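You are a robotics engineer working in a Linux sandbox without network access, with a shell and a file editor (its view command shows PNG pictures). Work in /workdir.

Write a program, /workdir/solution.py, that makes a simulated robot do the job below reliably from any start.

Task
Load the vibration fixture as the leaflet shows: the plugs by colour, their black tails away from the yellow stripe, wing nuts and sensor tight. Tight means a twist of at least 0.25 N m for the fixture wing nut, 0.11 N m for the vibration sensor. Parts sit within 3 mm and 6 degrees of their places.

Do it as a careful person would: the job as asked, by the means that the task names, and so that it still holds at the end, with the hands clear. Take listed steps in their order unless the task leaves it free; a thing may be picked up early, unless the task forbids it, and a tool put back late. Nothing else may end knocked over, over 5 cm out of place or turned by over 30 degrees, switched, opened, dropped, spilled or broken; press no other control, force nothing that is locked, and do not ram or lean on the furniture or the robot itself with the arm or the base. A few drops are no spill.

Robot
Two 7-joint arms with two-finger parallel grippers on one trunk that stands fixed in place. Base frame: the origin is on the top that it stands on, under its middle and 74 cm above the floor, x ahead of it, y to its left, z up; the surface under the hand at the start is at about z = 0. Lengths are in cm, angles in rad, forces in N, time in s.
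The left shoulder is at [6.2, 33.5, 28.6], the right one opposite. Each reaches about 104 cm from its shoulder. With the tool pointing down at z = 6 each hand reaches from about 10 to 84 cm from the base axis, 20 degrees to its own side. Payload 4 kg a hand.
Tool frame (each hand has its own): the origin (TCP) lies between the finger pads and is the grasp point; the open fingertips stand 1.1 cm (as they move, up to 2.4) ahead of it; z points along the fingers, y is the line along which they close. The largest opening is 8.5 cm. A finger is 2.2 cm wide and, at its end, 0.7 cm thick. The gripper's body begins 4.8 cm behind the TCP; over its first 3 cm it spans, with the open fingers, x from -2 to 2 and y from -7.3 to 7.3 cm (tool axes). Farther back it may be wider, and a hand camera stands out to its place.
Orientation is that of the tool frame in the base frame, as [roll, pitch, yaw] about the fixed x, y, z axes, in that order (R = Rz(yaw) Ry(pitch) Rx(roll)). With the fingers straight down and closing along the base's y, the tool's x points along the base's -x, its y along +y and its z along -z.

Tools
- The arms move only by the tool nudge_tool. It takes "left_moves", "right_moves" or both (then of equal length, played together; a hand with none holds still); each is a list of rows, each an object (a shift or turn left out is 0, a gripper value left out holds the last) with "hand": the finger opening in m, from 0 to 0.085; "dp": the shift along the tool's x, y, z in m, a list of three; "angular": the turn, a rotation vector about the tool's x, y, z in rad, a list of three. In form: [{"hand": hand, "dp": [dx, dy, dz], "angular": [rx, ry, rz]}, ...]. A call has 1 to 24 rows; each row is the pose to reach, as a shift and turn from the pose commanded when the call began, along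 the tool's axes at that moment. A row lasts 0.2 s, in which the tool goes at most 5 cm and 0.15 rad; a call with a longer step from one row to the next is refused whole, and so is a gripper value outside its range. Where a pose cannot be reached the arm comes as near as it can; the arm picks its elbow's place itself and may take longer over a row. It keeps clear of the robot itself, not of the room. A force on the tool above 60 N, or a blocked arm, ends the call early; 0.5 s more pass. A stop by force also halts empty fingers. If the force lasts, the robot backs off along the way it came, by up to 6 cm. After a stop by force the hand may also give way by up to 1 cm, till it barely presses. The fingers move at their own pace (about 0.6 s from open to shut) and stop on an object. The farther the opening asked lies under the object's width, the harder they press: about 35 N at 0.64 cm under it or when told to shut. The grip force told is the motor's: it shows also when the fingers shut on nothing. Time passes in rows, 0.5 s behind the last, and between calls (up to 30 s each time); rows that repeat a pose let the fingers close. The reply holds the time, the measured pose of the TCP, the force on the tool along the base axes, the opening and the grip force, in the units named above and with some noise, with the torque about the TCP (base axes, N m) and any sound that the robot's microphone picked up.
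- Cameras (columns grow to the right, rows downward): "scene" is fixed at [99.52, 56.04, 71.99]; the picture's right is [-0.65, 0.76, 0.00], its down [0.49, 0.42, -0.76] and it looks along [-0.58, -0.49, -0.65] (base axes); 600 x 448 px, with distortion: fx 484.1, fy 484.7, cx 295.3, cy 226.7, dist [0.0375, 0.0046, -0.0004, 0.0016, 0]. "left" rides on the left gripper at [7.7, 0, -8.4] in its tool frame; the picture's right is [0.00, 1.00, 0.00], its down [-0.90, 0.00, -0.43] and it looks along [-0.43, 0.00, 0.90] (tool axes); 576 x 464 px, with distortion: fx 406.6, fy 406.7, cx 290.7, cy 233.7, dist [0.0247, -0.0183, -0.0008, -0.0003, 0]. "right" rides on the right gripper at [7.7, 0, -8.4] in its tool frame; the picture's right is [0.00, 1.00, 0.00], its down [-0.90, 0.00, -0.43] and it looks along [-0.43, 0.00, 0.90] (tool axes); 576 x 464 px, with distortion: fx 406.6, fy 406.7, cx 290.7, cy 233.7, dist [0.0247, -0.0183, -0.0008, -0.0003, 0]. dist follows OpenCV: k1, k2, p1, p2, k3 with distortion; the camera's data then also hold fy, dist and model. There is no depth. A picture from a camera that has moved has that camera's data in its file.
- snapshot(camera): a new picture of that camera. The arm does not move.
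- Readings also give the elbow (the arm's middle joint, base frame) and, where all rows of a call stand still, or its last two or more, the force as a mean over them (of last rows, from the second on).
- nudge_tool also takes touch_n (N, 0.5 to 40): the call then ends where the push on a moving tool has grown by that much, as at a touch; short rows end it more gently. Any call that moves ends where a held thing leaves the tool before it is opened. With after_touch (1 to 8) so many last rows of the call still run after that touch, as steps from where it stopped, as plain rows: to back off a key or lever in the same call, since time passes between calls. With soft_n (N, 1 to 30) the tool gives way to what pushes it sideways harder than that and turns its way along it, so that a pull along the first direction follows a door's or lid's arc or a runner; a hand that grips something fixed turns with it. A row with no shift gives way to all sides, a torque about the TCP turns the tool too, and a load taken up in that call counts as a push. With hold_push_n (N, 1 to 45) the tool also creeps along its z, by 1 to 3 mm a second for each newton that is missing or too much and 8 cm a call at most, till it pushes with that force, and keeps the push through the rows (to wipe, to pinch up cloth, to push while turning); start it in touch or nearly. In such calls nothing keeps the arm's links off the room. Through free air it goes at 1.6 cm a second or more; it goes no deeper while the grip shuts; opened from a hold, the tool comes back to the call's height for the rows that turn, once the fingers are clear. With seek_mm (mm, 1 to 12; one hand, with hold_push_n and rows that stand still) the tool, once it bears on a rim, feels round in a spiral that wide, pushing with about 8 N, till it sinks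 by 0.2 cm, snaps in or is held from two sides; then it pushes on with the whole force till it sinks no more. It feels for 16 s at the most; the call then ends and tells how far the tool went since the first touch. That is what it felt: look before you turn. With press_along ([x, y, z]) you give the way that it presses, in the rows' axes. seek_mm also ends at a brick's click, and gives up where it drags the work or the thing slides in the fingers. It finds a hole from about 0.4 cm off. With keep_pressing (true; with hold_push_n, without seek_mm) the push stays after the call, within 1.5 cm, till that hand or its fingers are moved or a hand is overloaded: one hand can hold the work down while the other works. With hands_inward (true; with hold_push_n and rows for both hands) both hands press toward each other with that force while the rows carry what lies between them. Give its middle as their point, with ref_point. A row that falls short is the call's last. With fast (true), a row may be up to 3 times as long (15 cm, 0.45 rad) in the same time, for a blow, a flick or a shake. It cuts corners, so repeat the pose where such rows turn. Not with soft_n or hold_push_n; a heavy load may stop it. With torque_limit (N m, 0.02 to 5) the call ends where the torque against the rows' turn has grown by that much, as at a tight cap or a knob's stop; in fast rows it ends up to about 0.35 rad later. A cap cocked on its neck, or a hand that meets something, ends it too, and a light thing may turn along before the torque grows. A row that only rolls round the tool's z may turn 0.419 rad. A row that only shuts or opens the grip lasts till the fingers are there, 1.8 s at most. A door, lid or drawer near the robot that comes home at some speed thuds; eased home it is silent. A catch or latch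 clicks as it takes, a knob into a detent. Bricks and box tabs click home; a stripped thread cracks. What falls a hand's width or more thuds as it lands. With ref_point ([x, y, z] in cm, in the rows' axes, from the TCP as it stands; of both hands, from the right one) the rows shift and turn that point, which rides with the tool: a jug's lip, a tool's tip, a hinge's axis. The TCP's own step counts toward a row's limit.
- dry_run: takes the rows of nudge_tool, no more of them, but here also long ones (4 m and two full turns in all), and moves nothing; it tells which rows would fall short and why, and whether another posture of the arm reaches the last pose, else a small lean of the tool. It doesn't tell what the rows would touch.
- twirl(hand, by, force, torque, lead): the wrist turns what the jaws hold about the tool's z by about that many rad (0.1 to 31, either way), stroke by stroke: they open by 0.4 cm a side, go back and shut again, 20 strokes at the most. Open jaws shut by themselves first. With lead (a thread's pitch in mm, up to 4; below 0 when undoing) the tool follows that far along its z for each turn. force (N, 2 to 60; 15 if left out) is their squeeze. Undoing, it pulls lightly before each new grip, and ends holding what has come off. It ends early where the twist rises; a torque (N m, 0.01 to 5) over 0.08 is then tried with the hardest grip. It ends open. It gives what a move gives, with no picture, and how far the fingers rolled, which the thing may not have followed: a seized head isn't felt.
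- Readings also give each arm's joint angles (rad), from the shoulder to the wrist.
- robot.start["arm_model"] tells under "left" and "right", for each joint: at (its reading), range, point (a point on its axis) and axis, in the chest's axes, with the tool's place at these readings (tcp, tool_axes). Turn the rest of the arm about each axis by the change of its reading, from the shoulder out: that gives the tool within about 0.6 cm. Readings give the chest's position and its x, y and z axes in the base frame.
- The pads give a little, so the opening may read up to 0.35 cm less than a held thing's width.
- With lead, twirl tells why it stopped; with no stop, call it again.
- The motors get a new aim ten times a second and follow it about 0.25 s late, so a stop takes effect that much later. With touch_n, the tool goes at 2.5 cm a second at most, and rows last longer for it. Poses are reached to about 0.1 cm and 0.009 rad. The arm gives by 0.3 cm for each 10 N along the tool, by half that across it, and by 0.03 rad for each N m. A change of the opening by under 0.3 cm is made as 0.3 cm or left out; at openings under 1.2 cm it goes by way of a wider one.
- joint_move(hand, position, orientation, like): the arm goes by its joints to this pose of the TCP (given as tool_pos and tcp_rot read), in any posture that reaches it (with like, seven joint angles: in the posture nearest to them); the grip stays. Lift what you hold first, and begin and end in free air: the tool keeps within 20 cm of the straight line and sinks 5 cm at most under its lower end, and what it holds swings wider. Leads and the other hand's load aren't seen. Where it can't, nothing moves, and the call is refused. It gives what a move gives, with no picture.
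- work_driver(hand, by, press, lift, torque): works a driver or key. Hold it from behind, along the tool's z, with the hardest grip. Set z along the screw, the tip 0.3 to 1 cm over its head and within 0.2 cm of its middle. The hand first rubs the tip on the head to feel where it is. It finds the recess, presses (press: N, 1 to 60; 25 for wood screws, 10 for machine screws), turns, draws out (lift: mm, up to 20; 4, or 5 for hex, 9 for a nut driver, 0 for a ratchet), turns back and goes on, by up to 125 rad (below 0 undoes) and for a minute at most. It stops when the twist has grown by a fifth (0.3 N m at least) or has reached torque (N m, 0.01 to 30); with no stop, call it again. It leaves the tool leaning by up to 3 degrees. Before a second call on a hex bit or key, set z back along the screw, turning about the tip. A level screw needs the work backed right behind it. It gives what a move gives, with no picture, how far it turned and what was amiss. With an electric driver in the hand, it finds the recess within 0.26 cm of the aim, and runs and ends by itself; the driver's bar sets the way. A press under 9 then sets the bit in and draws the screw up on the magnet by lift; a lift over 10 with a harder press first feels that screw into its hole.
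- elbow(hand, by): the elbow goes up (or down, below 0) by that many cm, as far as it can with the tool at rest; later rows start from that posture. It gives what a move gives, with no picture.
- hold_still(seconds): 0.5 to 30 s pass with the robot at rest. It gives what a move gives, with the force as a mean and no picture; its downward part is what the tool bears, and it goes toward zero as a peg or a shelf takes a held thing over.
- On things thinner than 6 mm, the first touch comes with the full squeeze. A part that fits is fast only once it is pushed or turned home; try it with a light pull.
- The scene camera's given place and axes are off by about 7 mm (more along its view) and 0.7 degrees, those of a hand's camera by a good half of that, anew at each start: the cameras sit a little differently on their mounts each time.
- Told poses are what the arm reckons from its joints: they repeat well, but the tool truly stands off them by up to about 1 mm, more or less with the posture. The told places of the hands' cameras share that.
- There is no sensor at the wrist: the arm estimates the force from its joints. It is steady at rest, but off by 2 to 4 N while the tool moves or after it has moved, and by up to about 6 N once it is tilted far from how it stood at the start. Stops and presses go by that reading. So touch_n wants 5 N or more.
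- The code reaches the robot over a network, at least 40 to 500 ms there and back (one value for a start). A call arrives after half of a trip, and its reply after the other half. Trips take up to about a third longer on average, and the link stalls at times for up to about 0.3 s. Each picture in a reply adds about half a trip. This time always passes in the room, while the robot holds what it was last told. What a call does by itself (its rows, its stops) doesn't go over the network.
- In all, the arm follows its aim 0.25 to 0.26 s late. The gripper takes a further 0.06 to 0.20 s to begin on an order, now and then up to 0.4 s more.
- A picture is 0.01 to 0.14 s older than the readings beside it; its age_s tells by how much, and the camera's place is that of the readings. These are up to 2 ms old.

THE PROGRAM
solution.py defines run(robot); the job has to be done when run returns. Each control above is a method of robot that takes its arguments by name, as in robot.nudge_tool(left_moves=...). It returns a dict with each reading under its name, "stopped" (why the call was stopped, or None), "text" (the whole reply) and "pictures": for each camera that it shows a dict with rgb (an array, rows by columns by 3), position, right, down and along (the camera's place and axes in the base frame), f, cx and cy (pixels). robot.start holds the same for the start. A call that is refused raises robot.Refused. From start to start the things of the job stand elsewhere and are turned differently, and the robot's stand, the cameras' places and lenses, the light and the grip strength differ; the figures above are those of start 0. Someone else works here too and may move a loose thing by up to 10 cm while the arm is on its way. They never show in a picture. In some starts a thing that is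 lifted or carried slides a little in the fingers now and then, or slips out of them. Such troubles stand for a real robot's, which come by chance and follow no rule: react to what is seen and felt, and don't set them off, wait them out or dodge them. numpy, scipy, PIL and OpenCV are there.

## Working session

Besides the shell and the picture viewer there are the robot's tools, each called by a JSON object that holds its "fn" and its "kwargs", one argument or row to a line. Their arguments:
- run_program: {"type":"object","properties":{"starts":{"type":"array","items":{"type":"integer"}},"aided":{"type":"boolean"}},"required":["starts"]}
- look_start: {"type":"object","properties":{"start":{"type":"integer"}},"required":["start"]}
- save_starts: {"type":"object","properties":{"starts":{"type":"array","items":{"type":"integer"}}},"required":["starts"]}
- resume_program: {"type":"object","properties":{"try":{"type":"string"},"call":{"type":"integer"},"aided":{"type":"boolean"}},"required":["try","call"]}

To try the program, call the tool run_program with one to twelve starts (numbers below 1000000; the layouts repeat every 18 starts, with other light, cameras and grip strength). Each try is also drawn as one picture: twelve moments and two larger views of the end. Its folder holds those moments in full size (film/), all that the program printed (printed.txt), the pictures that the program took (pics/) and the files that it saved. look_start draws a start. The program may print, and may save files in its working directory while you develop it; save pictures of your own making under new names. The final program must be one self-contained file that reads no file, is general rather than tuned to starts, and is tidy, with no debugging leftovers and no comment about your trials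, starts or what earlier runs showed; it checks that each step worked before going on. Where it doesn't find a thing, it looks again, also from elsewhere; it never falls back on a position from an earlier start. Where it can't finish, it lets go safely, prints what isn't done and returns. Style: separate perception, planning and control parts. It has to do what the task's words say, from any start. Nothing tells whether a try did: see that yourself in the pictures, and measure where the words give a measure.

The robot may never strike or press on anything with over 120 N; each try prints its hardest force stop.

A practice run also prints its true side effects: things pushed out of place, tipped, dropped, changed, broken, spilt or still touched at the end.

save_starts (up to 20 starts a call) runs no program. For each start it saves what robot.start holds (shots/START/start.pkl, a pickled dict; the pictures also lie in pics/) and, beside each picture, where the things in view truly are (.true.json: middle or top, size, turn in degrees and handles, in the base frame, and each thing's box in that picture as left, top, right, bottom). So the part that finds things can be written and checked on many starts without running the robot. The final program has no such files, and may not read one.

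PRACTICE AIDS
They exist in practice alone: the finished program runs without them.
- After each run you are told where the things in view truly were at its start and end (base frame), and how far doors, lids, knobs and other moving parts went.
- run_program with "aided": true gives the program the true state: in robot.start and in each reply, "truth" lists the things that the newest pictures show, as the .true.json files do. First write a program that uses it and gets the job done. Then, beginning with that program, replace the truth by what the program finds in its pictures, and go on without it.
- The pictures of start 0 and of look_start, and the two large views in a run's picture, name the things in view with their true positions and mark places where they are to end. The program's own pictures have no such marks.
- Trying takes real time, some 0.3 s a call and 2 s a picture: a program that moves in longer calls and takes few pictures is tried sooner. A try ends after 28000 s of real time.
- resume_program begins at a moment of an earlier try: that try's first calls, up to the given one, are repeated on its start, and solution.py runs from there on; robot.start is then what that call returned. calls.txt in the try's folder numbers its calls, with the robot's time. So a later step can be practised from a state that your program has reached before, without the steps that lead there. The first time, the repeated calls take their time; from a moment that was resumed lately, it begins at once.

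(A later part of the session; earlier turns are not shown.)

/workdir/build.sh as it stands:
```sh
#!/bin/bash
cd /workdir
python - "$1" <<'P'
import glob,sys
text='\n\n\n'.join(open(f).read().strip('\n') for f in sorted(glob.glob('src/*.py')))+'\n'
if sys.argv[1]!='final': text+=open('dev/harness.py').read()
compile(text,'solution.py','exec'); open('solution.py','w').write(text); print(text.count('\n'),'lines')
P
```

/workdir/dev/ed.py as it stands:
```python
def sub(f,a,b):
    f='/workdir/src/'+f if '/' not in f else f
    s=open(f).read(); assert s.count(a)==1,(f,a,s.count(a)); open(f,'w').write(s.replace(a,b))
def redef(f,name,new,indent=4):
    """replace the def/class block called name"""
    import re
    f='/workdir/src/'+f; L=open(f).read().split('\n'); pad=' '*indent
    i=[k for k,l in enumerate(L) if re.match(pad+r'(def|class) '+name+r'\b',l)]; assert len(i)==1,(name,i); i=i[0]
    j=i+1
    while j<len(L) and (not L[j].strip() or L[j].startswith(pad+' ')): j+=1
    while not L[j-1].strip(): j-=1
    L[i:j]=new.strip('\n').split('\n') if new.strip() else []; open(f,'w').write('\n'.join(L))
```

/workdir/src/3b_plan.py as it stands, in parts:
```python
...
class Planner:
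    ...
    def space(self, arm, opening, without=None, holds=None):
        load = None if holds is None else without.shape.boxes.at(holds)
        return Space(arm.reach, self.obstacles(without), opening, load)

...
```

```bash
cd /workdir; python - <<'E'
exec(open('/workdir/dev/ed.py').read())
sub('3b_plan.py',"load = None if holds is None else without","load = None if without is None or holds is None else without")
E
./build.sh dev; cat > dev/lg.sh <<'E'
#!/bin/bash
# compact log
for d in "$@"; do echo "== $d"; grep -v "^ *\. " /workdir/runs/$d/log.txt | sed -E 's/^( *)(pick|mount [a-z ]+|sight|put_down|inspect [a-z]+) <.*/\1\2/; s/ cpu[0-9.]+$//; s/ level / /g; s/ z \[[^]]*\]//' | grep -vE "^ *(=> (sight|inspect True|pick True|survey)|sight$|pick$|inspect|calibrate|survey|sharpen)" | cut -c1-${W:-210}; done
E
chmod +x dev/lg.sh; dev/lg.sh 024_start0 024_start14 024_start3
```

```text
1881 lines
== 024_start0
  take_stock [v0,v1,v2,v3,v4,v5,v6,v7,v8] -> None 
next_transfer [lower saddle] -> [lower saddle,<T left <saddle [64.95, 28.58, 1.78] yaw 9.7 s0.95/0.85> grip [2.3, 0.0, 0.0, 0.0, 4.57] to [44.9, 12.6, 1.4] seat st0.0 c2.0>] 
  recognise [v21] <saddle [64.93, 28.5, 1.78] yaw 9.7 s0.97/0.92> 3.00 -> True  d[-0.03, -0.07, 0.0] r[-0.0, -0.0, -0.1] sup0.92 TRUE [65.0, 28.5, 1.8] yaw 10.0 tilt 0
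next_transfer [lower saddle] -> [lower saddle,<T left <saddle [64.93, 28.5, 1.78] yaw 9.7 s0.97/0.92> grip [2.3, 0.0, 0.0, 0.0, 4.57] to [44.9, 12.6, 1.4] seat st0.0 c1.0>] 
mount lower saddle
    track_held v22 <saddle [44.93, 12.52, 14.81] yaw 2.9 s0.97/0.79> -> True  d[0.01, -0.02, 0.03] r[-0.0, -0.0, 0.0] sup0.79 TRUE [44.9, 12.6, 14.8] yaw 3.0 tilt 0
    track_fixture v22 -> True  d[0.02, 0.02, -0.0] r[0.0, 0.0, -0.1] sup0.94 TRUE [44.9, 12.6, 5.7] yaw 3.0 tilt 0
  slide_on left [44.91, 12.61, 1.4]
  => slide_on True
  track_fixture v23 -> True  d[-0.02, -0.04, -0.0] r[0.0, -0.0, 0.1] sup0.92 TRUE [44.9, 12.6, 5.7] yaw 3.0 tilt 0
  track_part v23 <saddle [44.96, 12.6, 3.18] yaw 2.3 s0.97/0.94> -> True  d[0.05, -0.01, 0.0] r[0.0, -0.0, -0.2] sup0.94 TRUE [45.0, 12.6, 3.2] yaw 2.0 tilt 0
next_transfer [lower blue plug,lower orange plug,lower grey plug] -> [lower blue plug,<T right <blue plug [24.41, 7.69, 1.39] yaw -79.4 s0.77/0.85> grip [2.27, 3.14, -0.0, 0.0, 1.79] to [40.4, 12.4, 3.6] seat s
Traceback (most recent call last):
  File "solution.py", line 1877, in run
    try: _run(_Robot(robot))
         ~~~~^^^^^^^^^^^^^^^
  File "solution.py", line 1803, in run
    job.do_all()
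    ~~~~~~~~~~^^
  File "solution.py", line 1734, in do_all
    self.do_step(step)
    ~~~~~~~~~~~~^^^^^^
  File "solution.py", line 1747, in do_step
    self.travel(arm, transfer.hover, transfer.grip.opening)
    ~~~~~~~~~~~^^^^^^^^^^^^^^^^^^^^^^^^^^^^^^^^^^^^^^^^^^^^
  File "solution.py", line 1471, in travel
    self.park()
    ~~~~~~~~~^^
  File "solution.py", line 1465, in park
    self.travel(self.active, self.rest_pose(self.active), 8.5)
    ~~~~~~~~~~~^^^^^^^^^^^^^^^^^^^^^^^^^^^^^^^^^^^^^^^^^^^^^^^
  File "solution.py", line 1474, in travel
    space = self.planner.space(arm, max(arm.width, opening or 0), arm.load, arm.holds)
  File "solution.py", line 1202, in space
    load = None if holds is None else without.shape.boxes.at(holds)
                                      ^^^^^^^^^^^^^
AttributeError: 'NoneType' object has no attribute 'shape'

END sim 165.3 real 244 cpu 65 undone ['lower blue plug', 'lower orange plug', 'lower grey plug', 'upper saddle', 'upper grey plug', 'upper blue plug', 'upper orange plug', 'clamp bar', 'left wing nut', 'right w
== 024_start14
  take_stock [v0,v1,v2,v3,v4,v5,v6,v7,v8] -> None 
next_transfer [lower saddle] -> [lower saddle,<T right <saddle [33.11, 21.8, 1.78] yaw 91.3 s0.98/0.96> grip [2.3, 0.0, 0.17, 0.0, 4.57] to [19.5, -3.4, 1.4] seat st0.0 c1.9>] 
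  recognise [v21] <saddle [33.03, 21.88, 1.78] yaw 91.4 s0.93/0.73> 3.00 -> True  d[0.08, 0.08, 0.0] r[-0.0, 0.0, 0.1] sup0.73 TRUE [33.1, 21.9, 1.8] yaw -89.0 tilt 0
next_transfer [lower saddle] -> [lower saddle,<T right <saddle [33.03, 21.88, 1.78] yaw 91.4 s0.93/0.73> grip [2.3, 0.0, 0.17, 0.0, 4.57] to [19.5, -3.4, 1.4] seat st0.0 c0.9>] 
mount lower saddle
    track_held v22 <saddle [19.32, -3.4, 14.44] yaw 174.0 s0.93/0.51> -> True  d[0.16, 0.06, -0.32] r[-0.0, -0.6, 0.1] sup0.51 TRUE [19.4, -3.4, 14.7] yaw -6.0 tilt 0
    track_fixture v22 -> True  d[-0.15, 0.08, -0.0] r[0.0, 0.0, 0.1] sup0.59 TRUE [19.6, -3.4, 5.7] yaw 174.0 tilt 0
  slide_on right [19.64, -3.45, 1.4]
  => slide_on False
    track_held v23 <saddle [19.63, -3.48, 14.76] yaw 174.0 s0.93/0.59> -> True  d[-0.01, 0.02, 0.0] r[-0.0, -0.0, -0.1] sup0.59 TRUE [19.7, -3.5, 15.0] yaw -6.0 tilt 0
    track_fixture v23 -> True  d[0.0, 0.03, -0.0] r[0.0, 0.0, -0.2] sup0.55 TRUE [19.6, -3.4, 5.7] yaw 174.0 tilt 0
  slide_on right [19.63, -3.48, 1.4]
  => slide_on True
  track_fixture v24 -> True  d[0.0, -0.03, -0.0] r[0.0, -0.0, 0.0] sup0.72 TRUE [19.6, -3.4, 5.7] yaw 174.0 tilt 0
  track_part v24 <saddle [19.56, -3.47, 3.18] yaw 173.9 s0.93/0.54> -> True  d[0.07, -0.0, 0.0] r[0.0, 0.0, 0.1] sup0.54 TRUE [19.6, -3.4, 3.2] yaw -6.0 tilt 0
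next_transfer [lower blue plug,lower orange plug,lower grey plug] -> [lower blue plug,<T left <blue plug [11.89, -22.6, 1.39] yaw 147.1 s0.79/0.86> grip [2.27, 0.0, 0.0, 0.0, 1.79] to [24.1, -4.0, 3.6] seat st0
Traceback (most recent call last):
  File "solution.py", line 1877, in run
    try: _run(_Robot(robot))
         ~~~~^^^^^^^^^^^^^^^
  File "solution.py", line 1803, in run
    job.do_all()
    ~~~~~~~~~~^^
  File "solution.py", line 1734, in do_all
    self.do_step(step)
    ~~~~~~~~~~~~^^^^^^
  File "solution.py", line 1747, in do_step
    self.travel(arm, transfer.hover, transfer.grip.opening)
    ~~~~~~~~~~~^^^^^^^^^^^^^^^^^^^^^^^^^^^^^^^^^^^^^^^^^^^^
  File "solution.py", line 1471, in travel
    self.park()
    ~~~~~~~~~^^
  File "solution.py", line 1465, in park
    self.travel(self.active, self.rest_pose(self.active), 8.5)
    ~~~~~~~~~~~^^^^^^^^^^^^^^^^^^^^^^^^^^^^^^^^^^^^^^^^^^^^^^^
  File "solution.py", line 1474, in travel
    space = self.planner.space(arm, max(arm.width, opening or 0), arm.load, arm.holds)
  File "solution.py", line 1202, in space
    load = None if holds is None else without.shape.boxes.at(holds)
                                      ^^^^^^^^^^^^^
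AttributeError: 'NoneType' object has no attribute 'shape'

END sim 223.8 real 294 cpu 65 undone ['lower blue plug', 'lower orange plug', 'lower grey plug', 'upper saddle', 'upper grey plug', 'upper blue plug', 'upper orange plug', 'clamp bar', 'left wing nut', 'right w
== 024_start3
  take_stock [v0,v1,v2,v3,v4,v5,v6,v7,v8] -> None 
next_transfer [lower saddle] -> [lower saddle,<T left <saddle [70.4, 27.43, 1.78] yaw 151.6 s0.93/0.90> grip [-2.3, 3.14, 0.17, 0.0, 4.57] to [51.9, 7.5, 1.4] seat st0.0 c1.7>] 
  recognise [v21] <saddle [70.37, 27.44, 1.78] yaw 151.7 s0.86/0.56> 3.00 -> True  d[0.04, 0.01, 0.0] r[0.0, -0.0, 0.0] sup0.56 TRUE [70.3, 27.4, 1.8] yaw -28.0 tilt 0
next_transfer [lower saddle] -> [lower saddle,<T left <saddle [70.37, 27.44, 1.78] yaw 151.7 s0.86/0.56> grip [-2.3, 3.14, 0.17, 0.0, 4.57] to [51.9, 7.5, 1.4] seat st0.0 c0.7>] 
mount lower saddle
    track_held v22 <saddle [51.89, 7.49, 14.88] yaw 170.1 s0.86/0.66> -> True  d[-0.03, -0.05, 0.1] r[0.0, 0.6, 0.2] sup0.66 TRUE [51.9, 7.5, 14.8] yaw -10.0 tilt 0
    track_fixture v22 -> True  d[0.07, -0.02, -0.0] r[-0.0, -0.0, -0.1] sup0.67 TRUE [51.9, 7.4, 5.7] yaw 170.0 tilt 0
  slide_on left [51.84, 7.51, 1.4]
  => slide_on True
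  track_fixture v23 -> True  d[0.05, 0.0, -0.0] r[-0.0, 0.0, 0.1] sup0.71 TRUE [51.9, 7.4, 5.7] yaw 170.0 tilt 0
  track_part v23 <saddle [51.83, 7.53, 3.18] yaw 170.1 s0.86/0.53> -> True  d[0.01, -0.02, 0.0] r[-0.0, -0.0, 0.3] sup0.53 TRUE [51.8, 7.5, 3.2] yaw -10.0 tilt 0
next_transfer [lower blue plug,lower orange plug,lower grey plug] -> [lower blue plug,<T right <blue plug [15.97, 9.88, 1.39] yaw -59.9 s0.76/0.84> grip [2.27, 3.14, -0.0, 0.0, 1.79] to [56.4, 6.7, 3.6] seat st
Traceback (most recent call last):
  File "solution.py", line 1877, in run
    try: _run(_Robot(robot))
         ~~~~^^^^^^^^^^^^^^^
  File "solution.py", line 1803, in run
    job.do_all()
    ~~~~~~~~~~^^
  File "solution.py", line 1734, in do_all
    self.do_step(step)
    ~~~~~~~~~~~~^^^^^^
  File "solution.py", line 1747, in do_step
    self.travel(arm, transfer.hover, transfer.grip.opening)
    ~~~~~~~~~~~^^^^^^^^^^^^^^^^^^^^^^^^^^^^^^^^^^^^^^^^^^^^
  File "solution.py", line 1471, in travel
    self.park()
    ~~~~~~~~~^^
  File "solution.py", line 1465, in park
    self.travel(self.active, self.rest_pose(self.active), 8.5)
    ~~~~~~~~~~~^^^^^^^^^^^^^^^^^^^^^^^^^^^^^^^^^^^^^^^^^^^^^^^
  File "solution.py", line 1474, in travel
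    space = self.planner.space(arm, max(arm.width, opening or 0), arm.load, arm.holds)
  File "solution.py", line 1202, in space
    load = None if holds is None else without.shape.boxes.at(holds)
                                      ^^^^^^^^^^^^^
AttributeError: 'NoneType' object has no attribute 'shape'

END sim 202.6 real 267 cpu 64 undone ['lower blue plug', 'lower orange plug', 'lower grey plug', 'upper saddle', 'upper grey plug', 'upper blue plug', 'upper orange plug', 'clamp bar', 'left wing nut', 'right w
```

{"fn": "run_program", "kwargs": {
  "starts": [0,8,14,3],
  "aided": true
}}

```text
start 0: the program ran to its end; ended at 1536 s after 875 calls; force stops 0; side effects: none; picture: runs/025_start0/film.png
truly, at the start (base frame, cm): fixture base middle [44.9, 12.6, 5.7], turned 3.0 degrees; plug saddle middle [68.0, 8.5, 1.8], turned -174.0 degrees; blue field plug middle [24.3, 7.6, 1.4], turned -169.0 degrees; orange field plug middle [17.7, 7.7, 1.4], turned 173.0 degrees; grey field plug middle [5.1, 10.7, 1.4], turned -65.0 degrees; plug saddle middle [65.0, 28.5, 1.8], turned 10.0 degrees; grey field plug middle [20.1, -6.2, 1.4], turned 179.0 degrees; blue field plug middle [9.8, -2.2, 1.4], turned 7.0 degrees; orange field plug middle [27.6, -6.8, 1.4], turned -169.0 degrees; clamp bar middle [66.5, -9.2, 1.0], turned -9.0 degrees; fixture wing nut middle [41.5, 2.2, 0.9], turned 146.0 degrees; fixture wing nut middle [48.3, -6.2, 0.9], turned -21.0 degrees; vibration sensor middle [33.2, -4.1, 0.9], turned -84.0 degrees; leaflet middle [50.8, -26.5, 13.3], turned 180.0 degrees; patch chart middle [37.0, -50.1, 13.3], turned 0.0 degrees
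truly, at the end (base frame, cm): fixture base middle [44.9, 12.7, 5.7], turned 2.0 degrees; plug saddle middle [44.8, 12.8, 6.8], turned -178.0 degrees; blue field plug middle [40.3, 13.7, 3.6], turned 2.0 degrees; orange field plug middle [44.9, 13.9, 3.6], turned 2.0 degrees; grey field plug middle [40.1, 13.9, 7.2], turned 2.0 degrees; plug saddle middle [44.9, 12.6, 3.2], turned 2.0 degrees; grey field plug middle [49.4, 14.0, 3.6], turned 2.0 degrees; blue field plug middle [44.7, 14.0, 7.2], turned 3.0 degrees; orange field plug middle [49.3, 14.2, 7.2], turned 3.0 degrees; clamp bar middle [44.9, 12.7, 9.6], turned -178.0 degrees; fixture wing nut middle [53.6, 13.0, 10.9], turned 178.0 degrees; fixture wing nut middle [36.1, 12.4, 10.9], turned 7.0 degrees; vibration sensor middle [33.0, -4.9, 0.9], turned -31.0 degrees; patch chart middle [37.0, -50.1, 13.3], turned 0.0 degrees
Trying again: the blue plug is not seen in the fingers.
Trying again: the blue plug is not seen in the fingers.
Trying again: the blue plug is not seen in the fingers.
Trying again: the grey plug is not seen in the fingers.
Trying again: the blue plug is not seen in the fingers.
Trying again: the blue plug is not seen in the fingers.
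Trying again: the blue plug is not seen in the fingers.
Stopped: the vibration sensor could not be mounted. Not done: vibration sensor.

start 8: the program ran to its end; ended at 981 s after 603 calls; force stops 0; side effects: none; picture: runs/025_start8/film.png
truly, at the start (base frame, cm): fixture base middle [48.0, 16.2, 5.7], turned -101.0 degrees; plug saddle middle [74.5, 23.9, 1.8], turned 163.0 degrees; blue field plug middle [30.3, 17.0, 1.4], turned -117.0 degrees; orange field plug middle [28.0, 9.7, 1.4], turned -94.0 degrees; grey field plug middle [13.5, 2.1, 1.4], turned -13.0 degrees; plug saddle middle [70.9, 4.6, 1.8], turned 172.0 degrees; grey field plug middle [25.6, 1.3, 1.4], turned 178.0 degrees; blue field plug middle [21.0, -10.4, 1.4], turned 155.0 degrees; orange field plug middle [36.2, -1.5, 1.4], turned -177.0 degrees; clamp bar middle [72.9, -7.9, 1.0], turned 14.0 degrees; fixture wing nut middle [51.0, -9.0, 0.9], turned -121.0 degrees; fixture wing nut middle [51.7, -1.9, 0.9], turned -139.0 degrees; vibration sensor middle [41.6, -11.3, 0.9], turned -51.0 degrees; leaflet middle [48.0, -26.9, 13.3], turned -180.0 degrees
truly, at the end (base frame, cm): fixture base middle [48.0, 16.2, 5.7], turned -101.0 degrees; plug saddle middle [48.0, 16.1, 6.8], turned -101.0 degrees; blue field plug middle [49.2, 15.9, 7.2], turned -100.0 degrees; orange field plug middle [48.4, 11.4, 7.2], turned -101.0 degrees; grey field plug middle [50.1, 20.4, 7.2], turned -101.0 degrees; plug saddle middle [48.0, 16.3, 3.2], turned -101.0 degrees; grey field plug middle [48.4, 11.6, 3.6], turned -101.0 degrees; blue field plug middle [50.1, 20.6, 3.6], turned -101.0 degrees; orange field plug middle [49.2, 16.1, 3.6], turned -101.0 degrees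; clamp bar middle [48.0, 16.3, 9.6], turned 79.0 degrees; fixture wing nut middle [65.0, -5.3, 0.8], turned -61.0 degrees; fixture wing nut middle [51.7, -1.9, 0.9], turned -139.0 degrees; vibration sensor middle [41.6, -11.3, 0.9], turned -51.0 degrees; patch chart middle [42.0, -50.1, 13.3], turned 0.0 degrees
Trying again: the grey plug is not seen in the fingers.
Trying again: the grey plug is not seen in the fingers.
Trying again: the orange plug is not seen in the fingers.
Trying again: the orange plug is not seen in the fingers.
Trying again: the wing nut is not seen in the fingers.
Stopped: the left arm could not get to its place: no clear way. Not done: left wing nut, right wing nut, vibration sensor.

start 14: the program ran to its end; ended at 238 s after 106 calls; force stops 0; side effects: none; picture: runs/025_start14/film.png
truly, at the start (base frame, cm): fixture base middle [19.6, -3.4, 5.7], turned 174.0 degrees; plug saddle middle [23.8, 15.5, 1.8], turned 94.0 degrees; blue field plug middle [12.0, -22.4, 1.4], turned 57.0 degrees; orange field plug middle [26.4, -30.3, 1.4], turned -71.0 degrees; grey field plug middle [19.8, -41.0, 1.4], turned -171.0 degrees; plug saddle middle [33.1, 21.9, 1.8], turned -89.0 degrees; grey field plug middle [42.2, -27.1, 1.4], turned -110.0 degrees; blue field plug middle [32.0, -39.9, 1.4], turned -108.0 degrees; orange field plug middle [28.5, -16.4, 1.4], turned 33.0 degrees; clamp bar middle [48.3, 22.3, 1.0], turned 39.0 degrees; fixture wing nut middle [39.1, -3.4, 0.9], turned 88.0 degrees; fixture wing nut middle [44.5, -3.3, 1.0], turned -115.0 degrees; vibration sensor middle [40.3, -14.2, 0.9], turned -107.0 degrees; leaflet middle [59.6, -14.7, 13.3], turned -90.0 degrees
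truly, at the end (base frame, cm): fixture base middle [19.6, -3.4, 5.7], turned 174.0 degrees; plug saddle middle [23.8, 15.5, 1.8], turned 94.0 degrees; blue field plug middle [12.0, -22.4, 1.4], turned 57.0 degrees; orange field plug middle [26.4, -30.3, 1.4], turned -71.0 degrees; grey field plug middle [19.8, -41.0, 1.4], turned -171.0 degrees; plug saddle middle [19.6, -3.4, 3.2], turned -6.0 degrees; grey field plug middle [42.2, -27.1, 1.4], turned -110.0 degrees; blue field plug middle [32.0, -39.9, 1.4], turned -108.0 degrees; orange field plug middle [28.5, -16.4, 1.4], turned 33.0 degrees; vibration sensor middle [40.3, -14.2, 0.9], turned -107.0 degrees
Stopped: the left arm could not get to its place: no clear way. Not done: lower blue plug, lower orange plug, lower grey plug, upper saddle, upper grey plug, upper blue plug, upper orange plug, clamp bar, left wing nut, right wing nut, vibration sensor.

start 3: the program ran to its end; ended at 1033 s after 608 calls; force stops 0; side effects: none; picture: runs/025_start3/film.png
truly, at the start (base frame, cm): fixture base middle [51.9, 7.4, 5.7], turned 170.0 degrees; plug saddle middle [70.3, 27.4, 1.8], turned -28.0 degrees; blue field plug middle [36.0, 8.1, 1.4], turned 178.0 degrees; orange field plug middle [37.7, 22.4, 1.4], turned -66.0 degrees; grey field plug middle [26.1, 8.7, 1.4], turned 42.0 degrees; plug saddle middle [76.7, 6.1, 1.8], turned -130.0 degrees; grey field plug middle [31.1, -15.9, 1.4], turned -153.0 degrees; blue field plug middle [16.0, 9.9, 1.4], turned -150.0 degrees; orange field plug middle [36.7, -5.2, 1.4], turned 172.0 degrees; clamp bar middle [80.8, -10.5, 1.0], turned -166.0 degrees; fixture wing nut middle [61.0, -5.3, 0.9], turned -137.0 degrees;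 fixture wing nut middle [59.1, -12.7, 0.9], turned 53.0 degrees; vibration sensor middle [48.1, -8.5, 0.9], turned 10.0 degrees; leaflet middle [60.6, -26.9, 13.3], turned -179.0 degrees; patch chart middle [47.0, -50.1, 13.3], turned 0.0 degrees
truly, at the end (base frame, cm): fixture base middle [51.9, 7.4, 5.7], turned 170.0 degrees; plug saddle middle [51.8, 7.4, 3.2], turned -10.0 degrees; blue field plug middle [36.0, 8.1, 1.4], turned 178.0 degrees; orange field plug middle [37.7, 22.4, 1.4], turned -66.0 degrees; grey field plug middle [47.0, 6.9, 3.6], turned 169.0 degrees; plug saddle middle [76.7, 6.1, 1.8], turned -130.0 degrees; grey field plug middle [31.1, -15.9, 1.4], turned -153.0 degrees; blue field plug middle [56.1, 5.3, 3.6], turned 169.0 degrees; orange field plug middle [51.6, 6.1, 3.6], turned 169.0 degrees; clamp bar middle [80.8, -10.5, 1.0], turned -166.0 degrees; fixture wing nut middle [61.0, -5.3, 0.9], turned -137.0 degrees; fixture wing nut middle [59.1, -12.7, 0.9], turned 53.0 degrees; vibration sensor middle [48.1, -8.5, 0.9], turned 10.0 degrees; patch chart middle [47.0, -50.1, 13.3], turned 0.0 degrees
Trying again: the lower blue plug did not go onto its seat.
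Trying again: the blue plug is not seen in the fingers.
Trying again: the orange plug is not seen in the fingers.
Trying again: the orange plug is not seen in the fingers.
Trying again: the orange plug is not seen in the fingers.
Trying again: the orange plug is not seen in the fingers.
Trying again: the grey plug is not seen in the fingers.
Trying again: the grey plug is not seen in the fingers.
Trying again: the grey plug is not seen in the fingers.
Stopped: the upper saddle could not be mounted. Not done: upper saddle, upper grey plug, upper blue plug, upper orange plug, clamp bar, left wing nut, right wing nut, vibration sensor.
```

```bash
cd /workdir; for k in 0 8 3; do echo == $k; grep -E "track_held" runs/025_start$k/log.txt | sed -E 's/ +track_held //; s/\[[^]]*\] yaw [-0-9.]+ s[0-9./]+>//; s/ TRUE.*//; s/ level//' | cut -c1-100; done; tail -3 runs/025_start0/log.txt | cut -c1-200
```

```text
== 0
v22 <saddle  -> True  d[-0.03, -0.06, 0.02] r[-0.0, -0.0, 0.1] sup0.79
v25 <blue plug  -> False  d[0.05, 0.03, -0.0] r[-0.0, -0.0, -0.0] sup0.36
v27 <blue plug  -> False  d[0.26, 0.05, -0.31] r[-0.0, -3.9, -0.0] sup0.39
v29 <blue plug  -> False  d[0.03, 0.01, -0.0] r[-0.0, -0.0, 0.0] sup0.37
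v31 <blue plug  -> True  d[0.08, 0.05, 0.0] r[-0.0, -0.0, 0.0] sup0.44
v32 <blue plug  -> True  d[0.08, 0.04, -0.06] r[-0.0, -0.0, -0.1] sup0.56
v35 <orange plug  -> True  d[0.39, 0.05, -0.19] r[-0.0, -2.0, -0.0] sup0.51
v36 <orange plug  -> True  d[-0.01, -0.01, 0.01] r[0.0, 0.0, 0.1] sup0.50
v37 <orange plug  -> True  d[0.0, 0.0, 0.01] r[0.0, -0.0, 0.0] sup0.50
v39 <orange plug  -> True  d[-0.04, 0.01, -0.01] r[-0.0, 0.0, -0.0] sup0.54
v42 <grey plug  -> False  d[-0.06, -0.0, 0.0] r[-0.0, 0.0, -0.0] sup0.20
v44 <grey plug  -> True  d[0.08, -0.03, -0.0] r[-0.0, -0.0, -0.0] sup0.48
v47 <saddle  -> True  d[0.03, -0.02, -0.02] r[-0.0, 0.1, 0.1] sup0.66
v56 <grey plug  -> True  d[-0.07, 0.0, 0.01] r[0.0, 0.0, 0.0] sup0.59
v60 <blue plug  -> False  d[-0.16, 0.01, -0.22] r[-0.0, -1.8, 0.0] sup0.38
v62 <blue plug  -> False  d[-0.08, 0.02, -0.26] r[-0.0, -0.5, 0.0] sup0.40
v64 <blue plug  -> False  d[-0.28, 0.08, -0.14] r[-0.0, -3.4, -0.1] sup0.33
v66 <blue plug  -> True  d[-0.12, 0.03, -0.19] r[-0.0, -1.3, -0.0] sup0.44
v69 <orange plug  -> True  d[-0.04, -0.02, -0.36] r[-0.0, -1.9, -0.0] sup0.66
v72 <clamp bar  -> True  d[0.07, 0.06, -0.53] r[-0.0, 1.6, -0.1] sup0.48
v78 <wing nut upright  -> True  d[0.12, -0.04, -0.0] r[0.0, -0.0, 0.0] sup0.41
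v86 <wing nut upright  -> True  d[0.13, -0.05, -0.0] r[0.0, -0.0, 0.0] sup0.51
== 8
v22 <saddle  -> True  d[-0.12, -0.04, -0.17] r[-0.0, 3.8, -0.1] sup0.77
v25 <blue plug  -> True  d[-0.1, -0.01, -0.14] r[-0.0, -0.1, 0.1] sup0.89
v28 <orange plug  -> True  d[-0.0, -0.02, -0.0] r[-0.0, -0.0, -0.0] sup0.71
v31 <grey plug  -> True  d[0.21, 0.06, 0.15] r[0.0, 2.6, -0.0] sup0.44
v32 <grey plug  -> True  d[0.03, 0.03, -0.02] r[0.0, -0.0, 0.0] sup0.51
v33 <grey plug  -> True  d[0.01, 0.02, -0.02] r[0.0, -0.0, 0.0] sup0.51
v36 <saddle  -> True  d[0.07, -0.06, -0.35] r[-0.0, 2.9, -0.0] sup0.74
v37 <saddle  -> True  d[-0.02, -0.01, 0.02] r[-0.0, 0.0, -0.0] sup0.74
v38 <saddle  -> True  d[-0.0, 0.02, 0.0] r[-0.0, -0.0, -0.0] sup0.68
v43 <grey plug  -> False  d[-0.98, 0.04, -0.12] r[0.0, 0.2, -0.0] sup0.30
v45 <grey plug  -> False  d[-0.33, -0.04, 0.02] r[-0.0, 3.9, 1.2] sup0.33
v47 <grey plug  -> True  d[-0.3, 0.01, -0.11] r[-0.0, 1.5, 0.4] sup0.64
v50 <blue plug  -> True  d[0.35, 0.07, -0.46] r[-0.0, -4.4, -0.0] sup0.44
v53 <orange plug  -> False  d[0.06, 0.0, -0.0] r[-0.0, -0.0, 0.1] sup0.30
v55 <orange plug  -> False  d[0.28, 0.02, -0.42] r[-0.0, 3.0, -0.0] sup0.30
v58 <orange plug  -> True  d[0.36, 0.07, -0.58] r[-0.0, -3.0, -0.1] sup0.47
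v61 <clamp bar  -> True  d[0.05, 0.03, 0.02] r[0.0, -0.1, -0.1] sup0.80
v67 <wing nut upright  -> False  d[0.39, 0.01, 0.13] r[-0.0, 0.4, 0.0] sup0.09
== 3
v24 <saddle  -> True  d[0.0, -0.07, 0.06] r[-0.0, 0.6, 0.1] sup0.67
v27 <blue plug  -> True  d[0.07, 0.05, -0.01] r[0.0, -0.1, -0.0] sup0.48
v28 <blue plug  -> True  d[0.05, -0.02, -0.3] r[0.0, -4.4, 0.2] sup0.66
v29 <blue plug  -> True  d[0.03, 0.01, 0.01] r[0.0, 0.0, 0.1] sup0.65
v30 <blue plug  -> True  d[-0.03, -0.02, 0.01] r[0.0, 0.0, 0.1] sup0.65
v32 <blue plug  -> False  d[0.07, 0.05, 0.02] r[-0.0, 0.0, -0.0] sup0.37
v34 <blue plug  -> True  d[0.07, 0.09, 0.0] r[-0.0, -0.0, -0.3] sup0.47
v35 <blue plug  -> True  d[-0.08, -0.01, 0.07] r[0.0, -0.8, 0.1] sup0.53
v38 <orange plug  -> False  d[0.04, 0.0, -0.2] r[0.0, -6.7, -0.0] sup0.31
v40 <orange plug  -> False  d[0.01, -0.0, -0.19] r[0.0, -5.6, -0.0] sup0.38
v42 <orange plug  -> False  d[-0.04, 0.01, -0.16] r[-0.0, -1.3, -0.0] sup0.31
v44 <orange plug  -> False  d[-0.03, 0.0, -0.16] r[0.0, -5.1, -0.0] sup0.34
v46 <orange plug  -> True  d[0.03, -0.06, 0.01] r[0.0, 0.0, 0.0] sup0.48
v47 <orange plug  -> True  d[-0.14, -0.04, -0.08] r[-0.0, -1.7, 0.0] sup0.56
v50 <grey plug  -> False  d[-0.09, -0.01, -0.01] r[0.0, -0.0, 0.1] sup0.28
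v54 <grey plug  -> False  d[-0.02, -0.03, 0.0] r[-0.0, 0.0, 0.2] sup0.28
v58 <grey plug  -> False  d[-0.1, -0.04, -0.0] r[-0.0, -0.0, 0.2] sup0.35
v76 <grey plug  -> True  d[-0.05, -0.02, -0.0] r[-0.0, -0.0, 0.1] sup0.41
v77 <grey plug  -> True  d[-0.14, 0.05, 0.03] r[-0.0, 0.7, 0.0] sup0.51
=> inspect False
. 1535.9 nudge r 21 h8.5  [29.95, -55.14, 41.74] w 8.53 F [-1.0, 0.1, -1.3] Mz 0.01 q [0.2, -0.0, 0.0] 
END sim 1535.9 real 1744 cpu 197 undone ['vibration sensor']
```

```bash
cd /workdir; python dev/rv.py 3 1.05 025_start0:25 025_start0:42 025_start0:60 025_start8:43 025_start8:53 025_start3:40
```

```text
(no output)
```

View /workdir/pics/m.png

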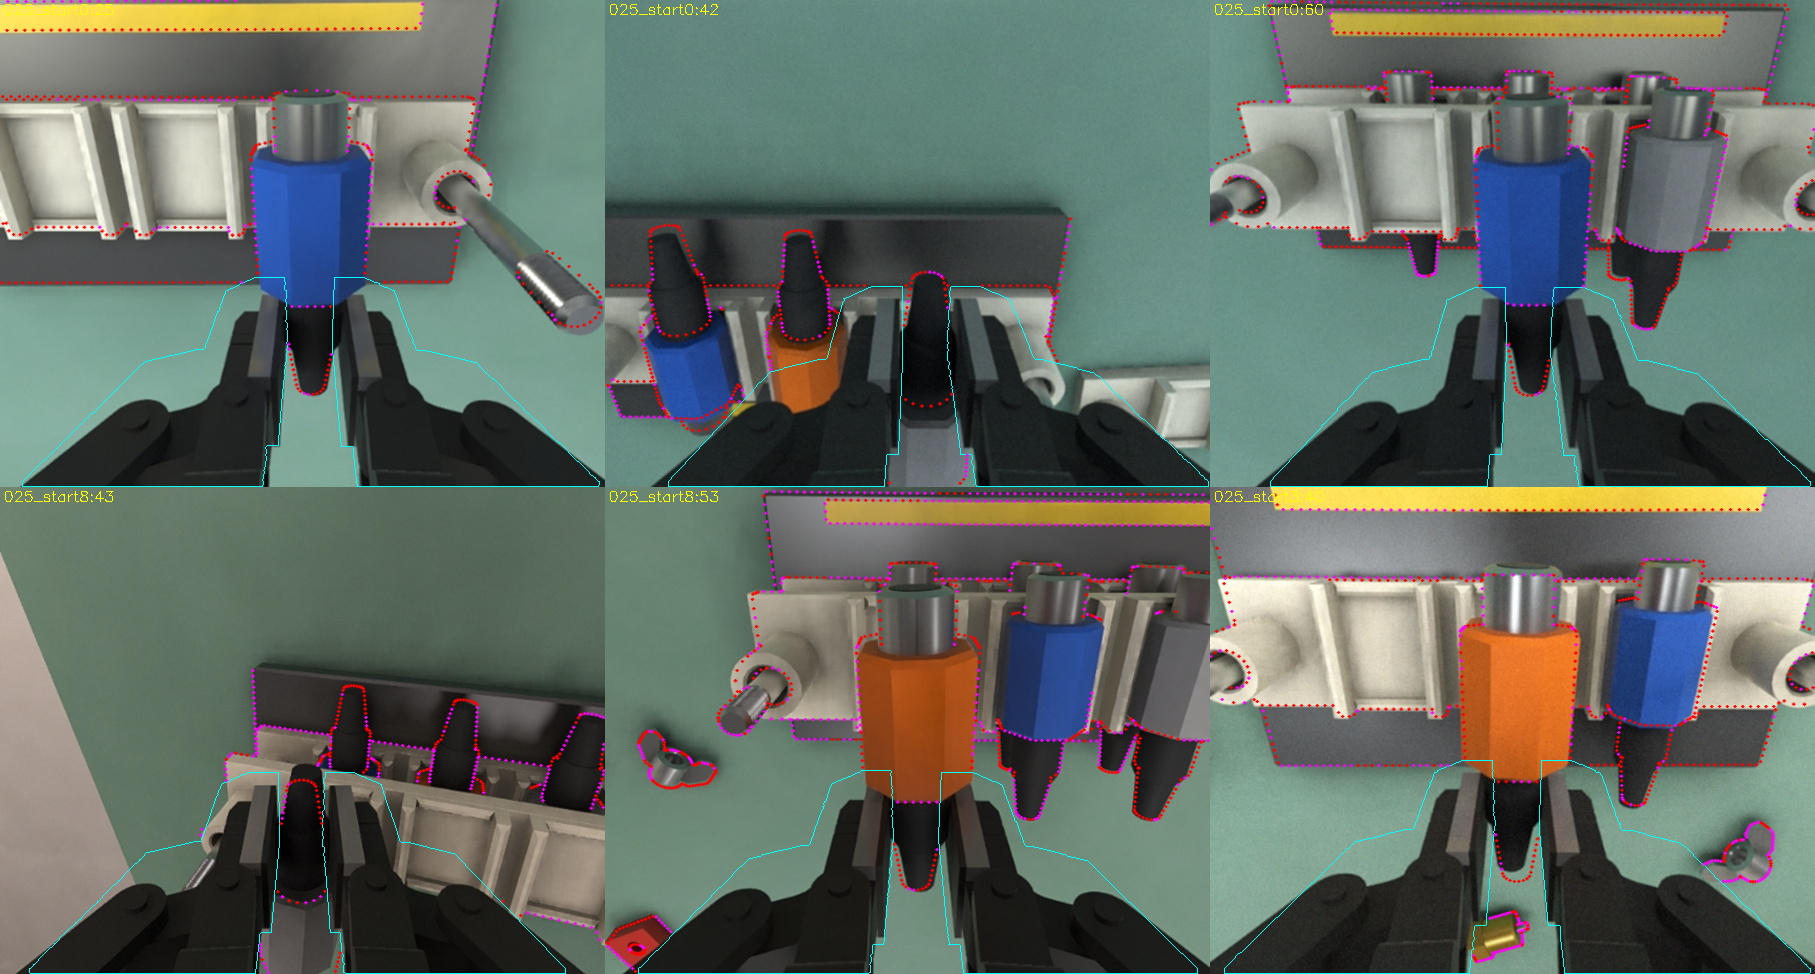

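```bash
cd /workdir; grep -E "track_held v(22|36|37|72|61)" runs/025_start8/log.txt runs/025_start0/log.txt | sed -E 's/.*track_held//' | cut -c1-220; echo; awk '/track_held v27/,/track_held v29/' runs/025_start3/log.txt | sed -E 's/ q \[[^]]*\]//; s/: the force on the tool.*/ TOUCH/; s/ cpu.*//' | cut -c1-200
```

```text
 v22 <saddle level [47.98, 16.37, 14.61] yaw -100.8 s0.99/0.77> -> True  d[-0.12, -0.04, -0.17] r[-0.0, 3.8, -0.1] sup0.77 TRUE [47.9, 16.3, 14.5] yaw -101.0 tilt 4 z [12.0, 17.1] cpu0.4
 v36 <saddle level [48.05, 16.37, 14.58] yaw -100.9 s0.97/0.74> -> True  d[0.07, -0.06, -0.35] r[-0.0, 2.9, -0.0] sup0.74 TRUE [48.0, 16.3, 14.5] yaw -101.0 tilt 3 z [12.2, 16.9] cpu0.6
 v37 <saddle level [48.16, 16.45, 14.78] yaw -101.0 s0.97/0.74> -> True  d[-0.02, -0.01, 0.02] r[-0.0, 0.0, -0.0] sup0.74 TRUE [48.1, 16.4, 14.7] yaw -101.0 tilt 0 z [12.9, 16.6] cpu0.6
 v61 <clamp bar level [47.99, 16.44, 14.0] yaw 78.9 s0.93/0.80> -> True  d[0.05, 0.03, 0.02] r[0.0, -0.1, -0.1] sup0.80 TRUE [48.0, 16.3, 13.9] yaw 79.0 tilt 0 z [12.9, 14.9] cpu0.3
 v22 <saddle level [44.86, 12.53, 14.77] yaw 2.9 s0.97/0.79> -> True  d[-0.03, -0.06, 0.02] r[-0.0, -0.0, 0.1] sup0.79 TRUE [44.9, 12.6, 14.8] yaw 3.0 tilt 0 z [12.9, 16.6] cpu0.5
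 v36 <orange plug level [45.13, 14.03, 7.14] yaw 92.3 s0.78/0.50> -> True  d[-0.01, -0.01, 0.01] r[0.0, 0.0, 0.1] sup0.50 TRUE [45.1, 13.8, 7.3] yaw 2.0 tilt 4 z [5.7, 8.9] cpu0.2
 v37 <orange plug level [45.12, 13.92, 7.09] yaw 92.8 s0.78/0.50> -> True  d[0.0, 0.0, 0.01] r[0.0, -0.0, 0.0] sup0.50 TRUE [45.2, 13.7, 7.3] yaw 3.0 tilt 4 z [5.7, 8.9] cpu0.2
 v72 <clamp bar level [44.97, 12.61, 13.57] yaw 2.2 s0.92/0.48> -> True  d[0.07, 0.06, -0.53] r[-0.0, 1.6, -0.1] sup0.48 TRUE [44.9, 12.6, 14.0] yaw -177.0 tilt 0 z [13.1, 15.0] cpu0.2

    track_held v27 <blue plug level [56.07, 5.44, 7.1] yaw -99.8 s0.80/0.48> -> True  d[0.07, 0.05, -0.01] r[0.0, -0.1, -0.0] sup0.48 TRUE [56.0, 5.4, 7.0] yaw 170.0 tilt 3 z [5.4, 8.5]
    track_fixture v27 -> True  d[-0.03, 0.01, 0.0] r[0.0, 0.0, 0.2] sup0.52 TRUE [51.9, 7.4, 5.7] yaw 170.0 tilt 0 z [0.0, 11.5]
  => sight v27
  track_part v27 <saddle level [51.95, 7.48, 3.18] yaw 170.2 s0.85/0.66> -> True  d[-0.02, 0.0, 0.0] r[-0.0, 0.0, -0.0] sup0.66 TRUE [51.9, 7.4, 3.2] yaw -10.0 tilt 0 z [1.4, 5.0]
  lay_in right [56.48, 6.7, 3.59]
    . 234.4 nudge r 4  [55.68, 3.31, 6.52] w 1.75 F [1.3, -0.8, 0.9] Mz 0.08 
    . 235.4 nudge r 1  [55.7, 3.33, 7.05] w 1.75 F [1.4, 0.5, -0.5] Mz -0.05 
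    . 236.7 nudge r 2  [55.67, 3.32, 6.53] w 1.75 F [0.3, -0.4, -1.1] Mz 0.07 
    . 237.8 nudge r 1  [55.75, 3.37, 7.09] w 1.75 F [1.9, -0.4, -1.6] Mz 0.02 
    . 239.1 nudge r 2  [55.69, 3.32, 6.55] w 1.75 F [0.8, 0.4, -0.2] Mz 0.1 
    . 240.2 nudge r 1  [55.74, 3.36, 7.02] w 1.75 F [-0.1, -0.6, -0.5] Mz 0.03 
    . 241.4 nudge r 2  [55.73, 3.35, 6.51] w 1.75 F [-0.1, 0.4, -0.8] Mz 0.11 
    . 242.5 nudge r 1  [55.68, 3.33, 7.05] w 1.75 F [2.1, 0.2, -1.5] Mz 0.07 
    . 243.8 nudge r 2  [55.7, 3.35, 6.56] w 1.75 F [1.2, 1.3, 0.0] Mz 0.19 
    . 244.9 nudge r 1  [55.7, 3.32, 7.01] w 1.75 F [0.0, 0.6, -0.3] Mz 0.06 
    . 246.8 nudge r 4 {'touch_n': 5.0} [55.8, 3.36, 5.61] w 1.75 F [0.2, -2.1, 2.4] Mz 0.21 row 4 (right hand) TOUCH
  => lay_in False
  . 248.5 nudge r 4  [55.72, 3.37, 8.73] w 1.75 F [1.3, 2.3, 1.2] Mz -0.02 
  sight <T right <blue plug level [56.26, 5.44, 7.09] yaw -99.8 s0.80/0.48> grip [2.27, 3.14, -0.0, 0.0, 1.79] to [56.4, 6.7, 3.6] seat st0.0 c0.7> ..
    . 249.6 nudge r 1  [55.68, 3.33, 8.68] w 1.75 F [1.6, 2.2, 1.2] Mz 0.0 
    . 250.7 nudge r 1  [55.69, 3.33, 8.68] w 1.75 F [1.6, 2.2, 1.1] Mz 0.0 
    track_held v28 <blue plug level [56.08, 5.45, 6.85] yaw -99.6 s0.80/0.66> -> True  d[0.05, -0.02, -0.3] r[0.0, -4.4, 0.2] sup0.66 TRUE [56.1, 5.5, 6.9] yaw 170.0 tilt 7 z [5.2, 8.7]
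    track_fixture v28 -> True  d[0.01, -0.0, 0.0] r[0.0, -0.0, -0.0] sup0.55 TRUE [51.9, 7.4, 5.7] yaw 170.0 tilt 0 z [0.0, 11.5]
  => sight v28
  track_part v28 <saddle level [51.88, 7.49, 3.18] yaw 170.2 s0.85/0.68> -> True  d[0.06, 0.01, 0.0] r[-0.0, 0.0, 0.0] sup0.68 TRUE [51.8, 7.5, 3.2] yaw -10.0 tilt 0 z [1.4, 5.0]
  lay_in right [56.41, 6.71, 3.59]
    . 253.3 nudge r 4  [55.63, 3.26, 6.58] w 1.75 F [3.2, -0.1, 0.9] Mz 0.17 
    . 254.5 nudge r 1  [55.61, 3.25, 7.03] w 1.75 F [1.8, 0.3, -0.4] Mz 0.02 
    . 255.8 nudge r 2  [55.63, 3.27, 6.5] w 1.75 F [2.1, 0.1, -0.5] Mz 0.13 
    . 256.9 nudge r 1  [55.61, 3.24, 7.07] w 1.75 F [1.3, -0.1, 0.4] Mz 0.07 
    . 258.2 nudge r 2  [55.61, 3.26, 6.52] w 1.75 F [1.4, 0.2, 0.0] Mz 0.09 
    . 259.3 nudge r 1  [55.68, 3.29, 7.08] w 1.75 F [1.3, 1.0, -1.6] Mz 0.12 
    . 260.5 nudge r 2  [55.59, 3.26, 6.56] w 1.75 F [3.2, -0.5, -1.2] Mz 0.22 
    . 261.6 nudge r 1  [55.62, 3.27, 7.03] w 1.75 F [1.7, -0.8, -1.3] Mz 0.1 
    . 262.9 nudge r 2  [55.63, 3.28, 6.51] w 1.75 F [0.6, -0.8, -1.9] Mz 0.21 
    . 264.0 nudge r 1  [55.57, 3.26, 7.06] w 1.75 F [1.8, 0.3, 0.5] Mz 0.11 
    . 266.0 nudge r 4 {'touch_n': 5.0} [55.72, 3.25, 5.54] w 1.75 F [1.6, -1.2, 1.5] Mz 0.2 row 4 (right hand) TOUCH
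  => lay_in False
  . 267.6 nudge r 4  [55.58, 3.29, 8.81] w 1.75 F [2.4, 0.5, -0.8] Mz 0.16 
  sight <T right <blue plug level [56.19, 5.44, 7.09] yaw -99.8 s0.80/0.66> grip [2.27, 3.14, -0.0, 0.0, 1.79] to [56.4, 6.7, 3.6] seat st0.0 c0.7> ..
    . 268.7 nudge r 1  [55.58, 3.3, 8.77] w 1.75 F [2.4, 0.6, -0.6] Mz 0.17 
    . 269.8 nudge r 1  [55.59, 3.3, 8.77] w 1.75 F [2.3, 0.6, -0.6] Mz 0.17 
    track_held v29 <blue plug level [56.01, 5.52, 7.1] yaw -99.5 s0.80/0.65> -> True  d[0.03, 0.01, 0.01] r[0.0, 0.0, 0.1] sup0.65 TRUE [56.0, 5.6, 7.2] yaw 170.0 tilt 7 z [5.5, 8.8]
```

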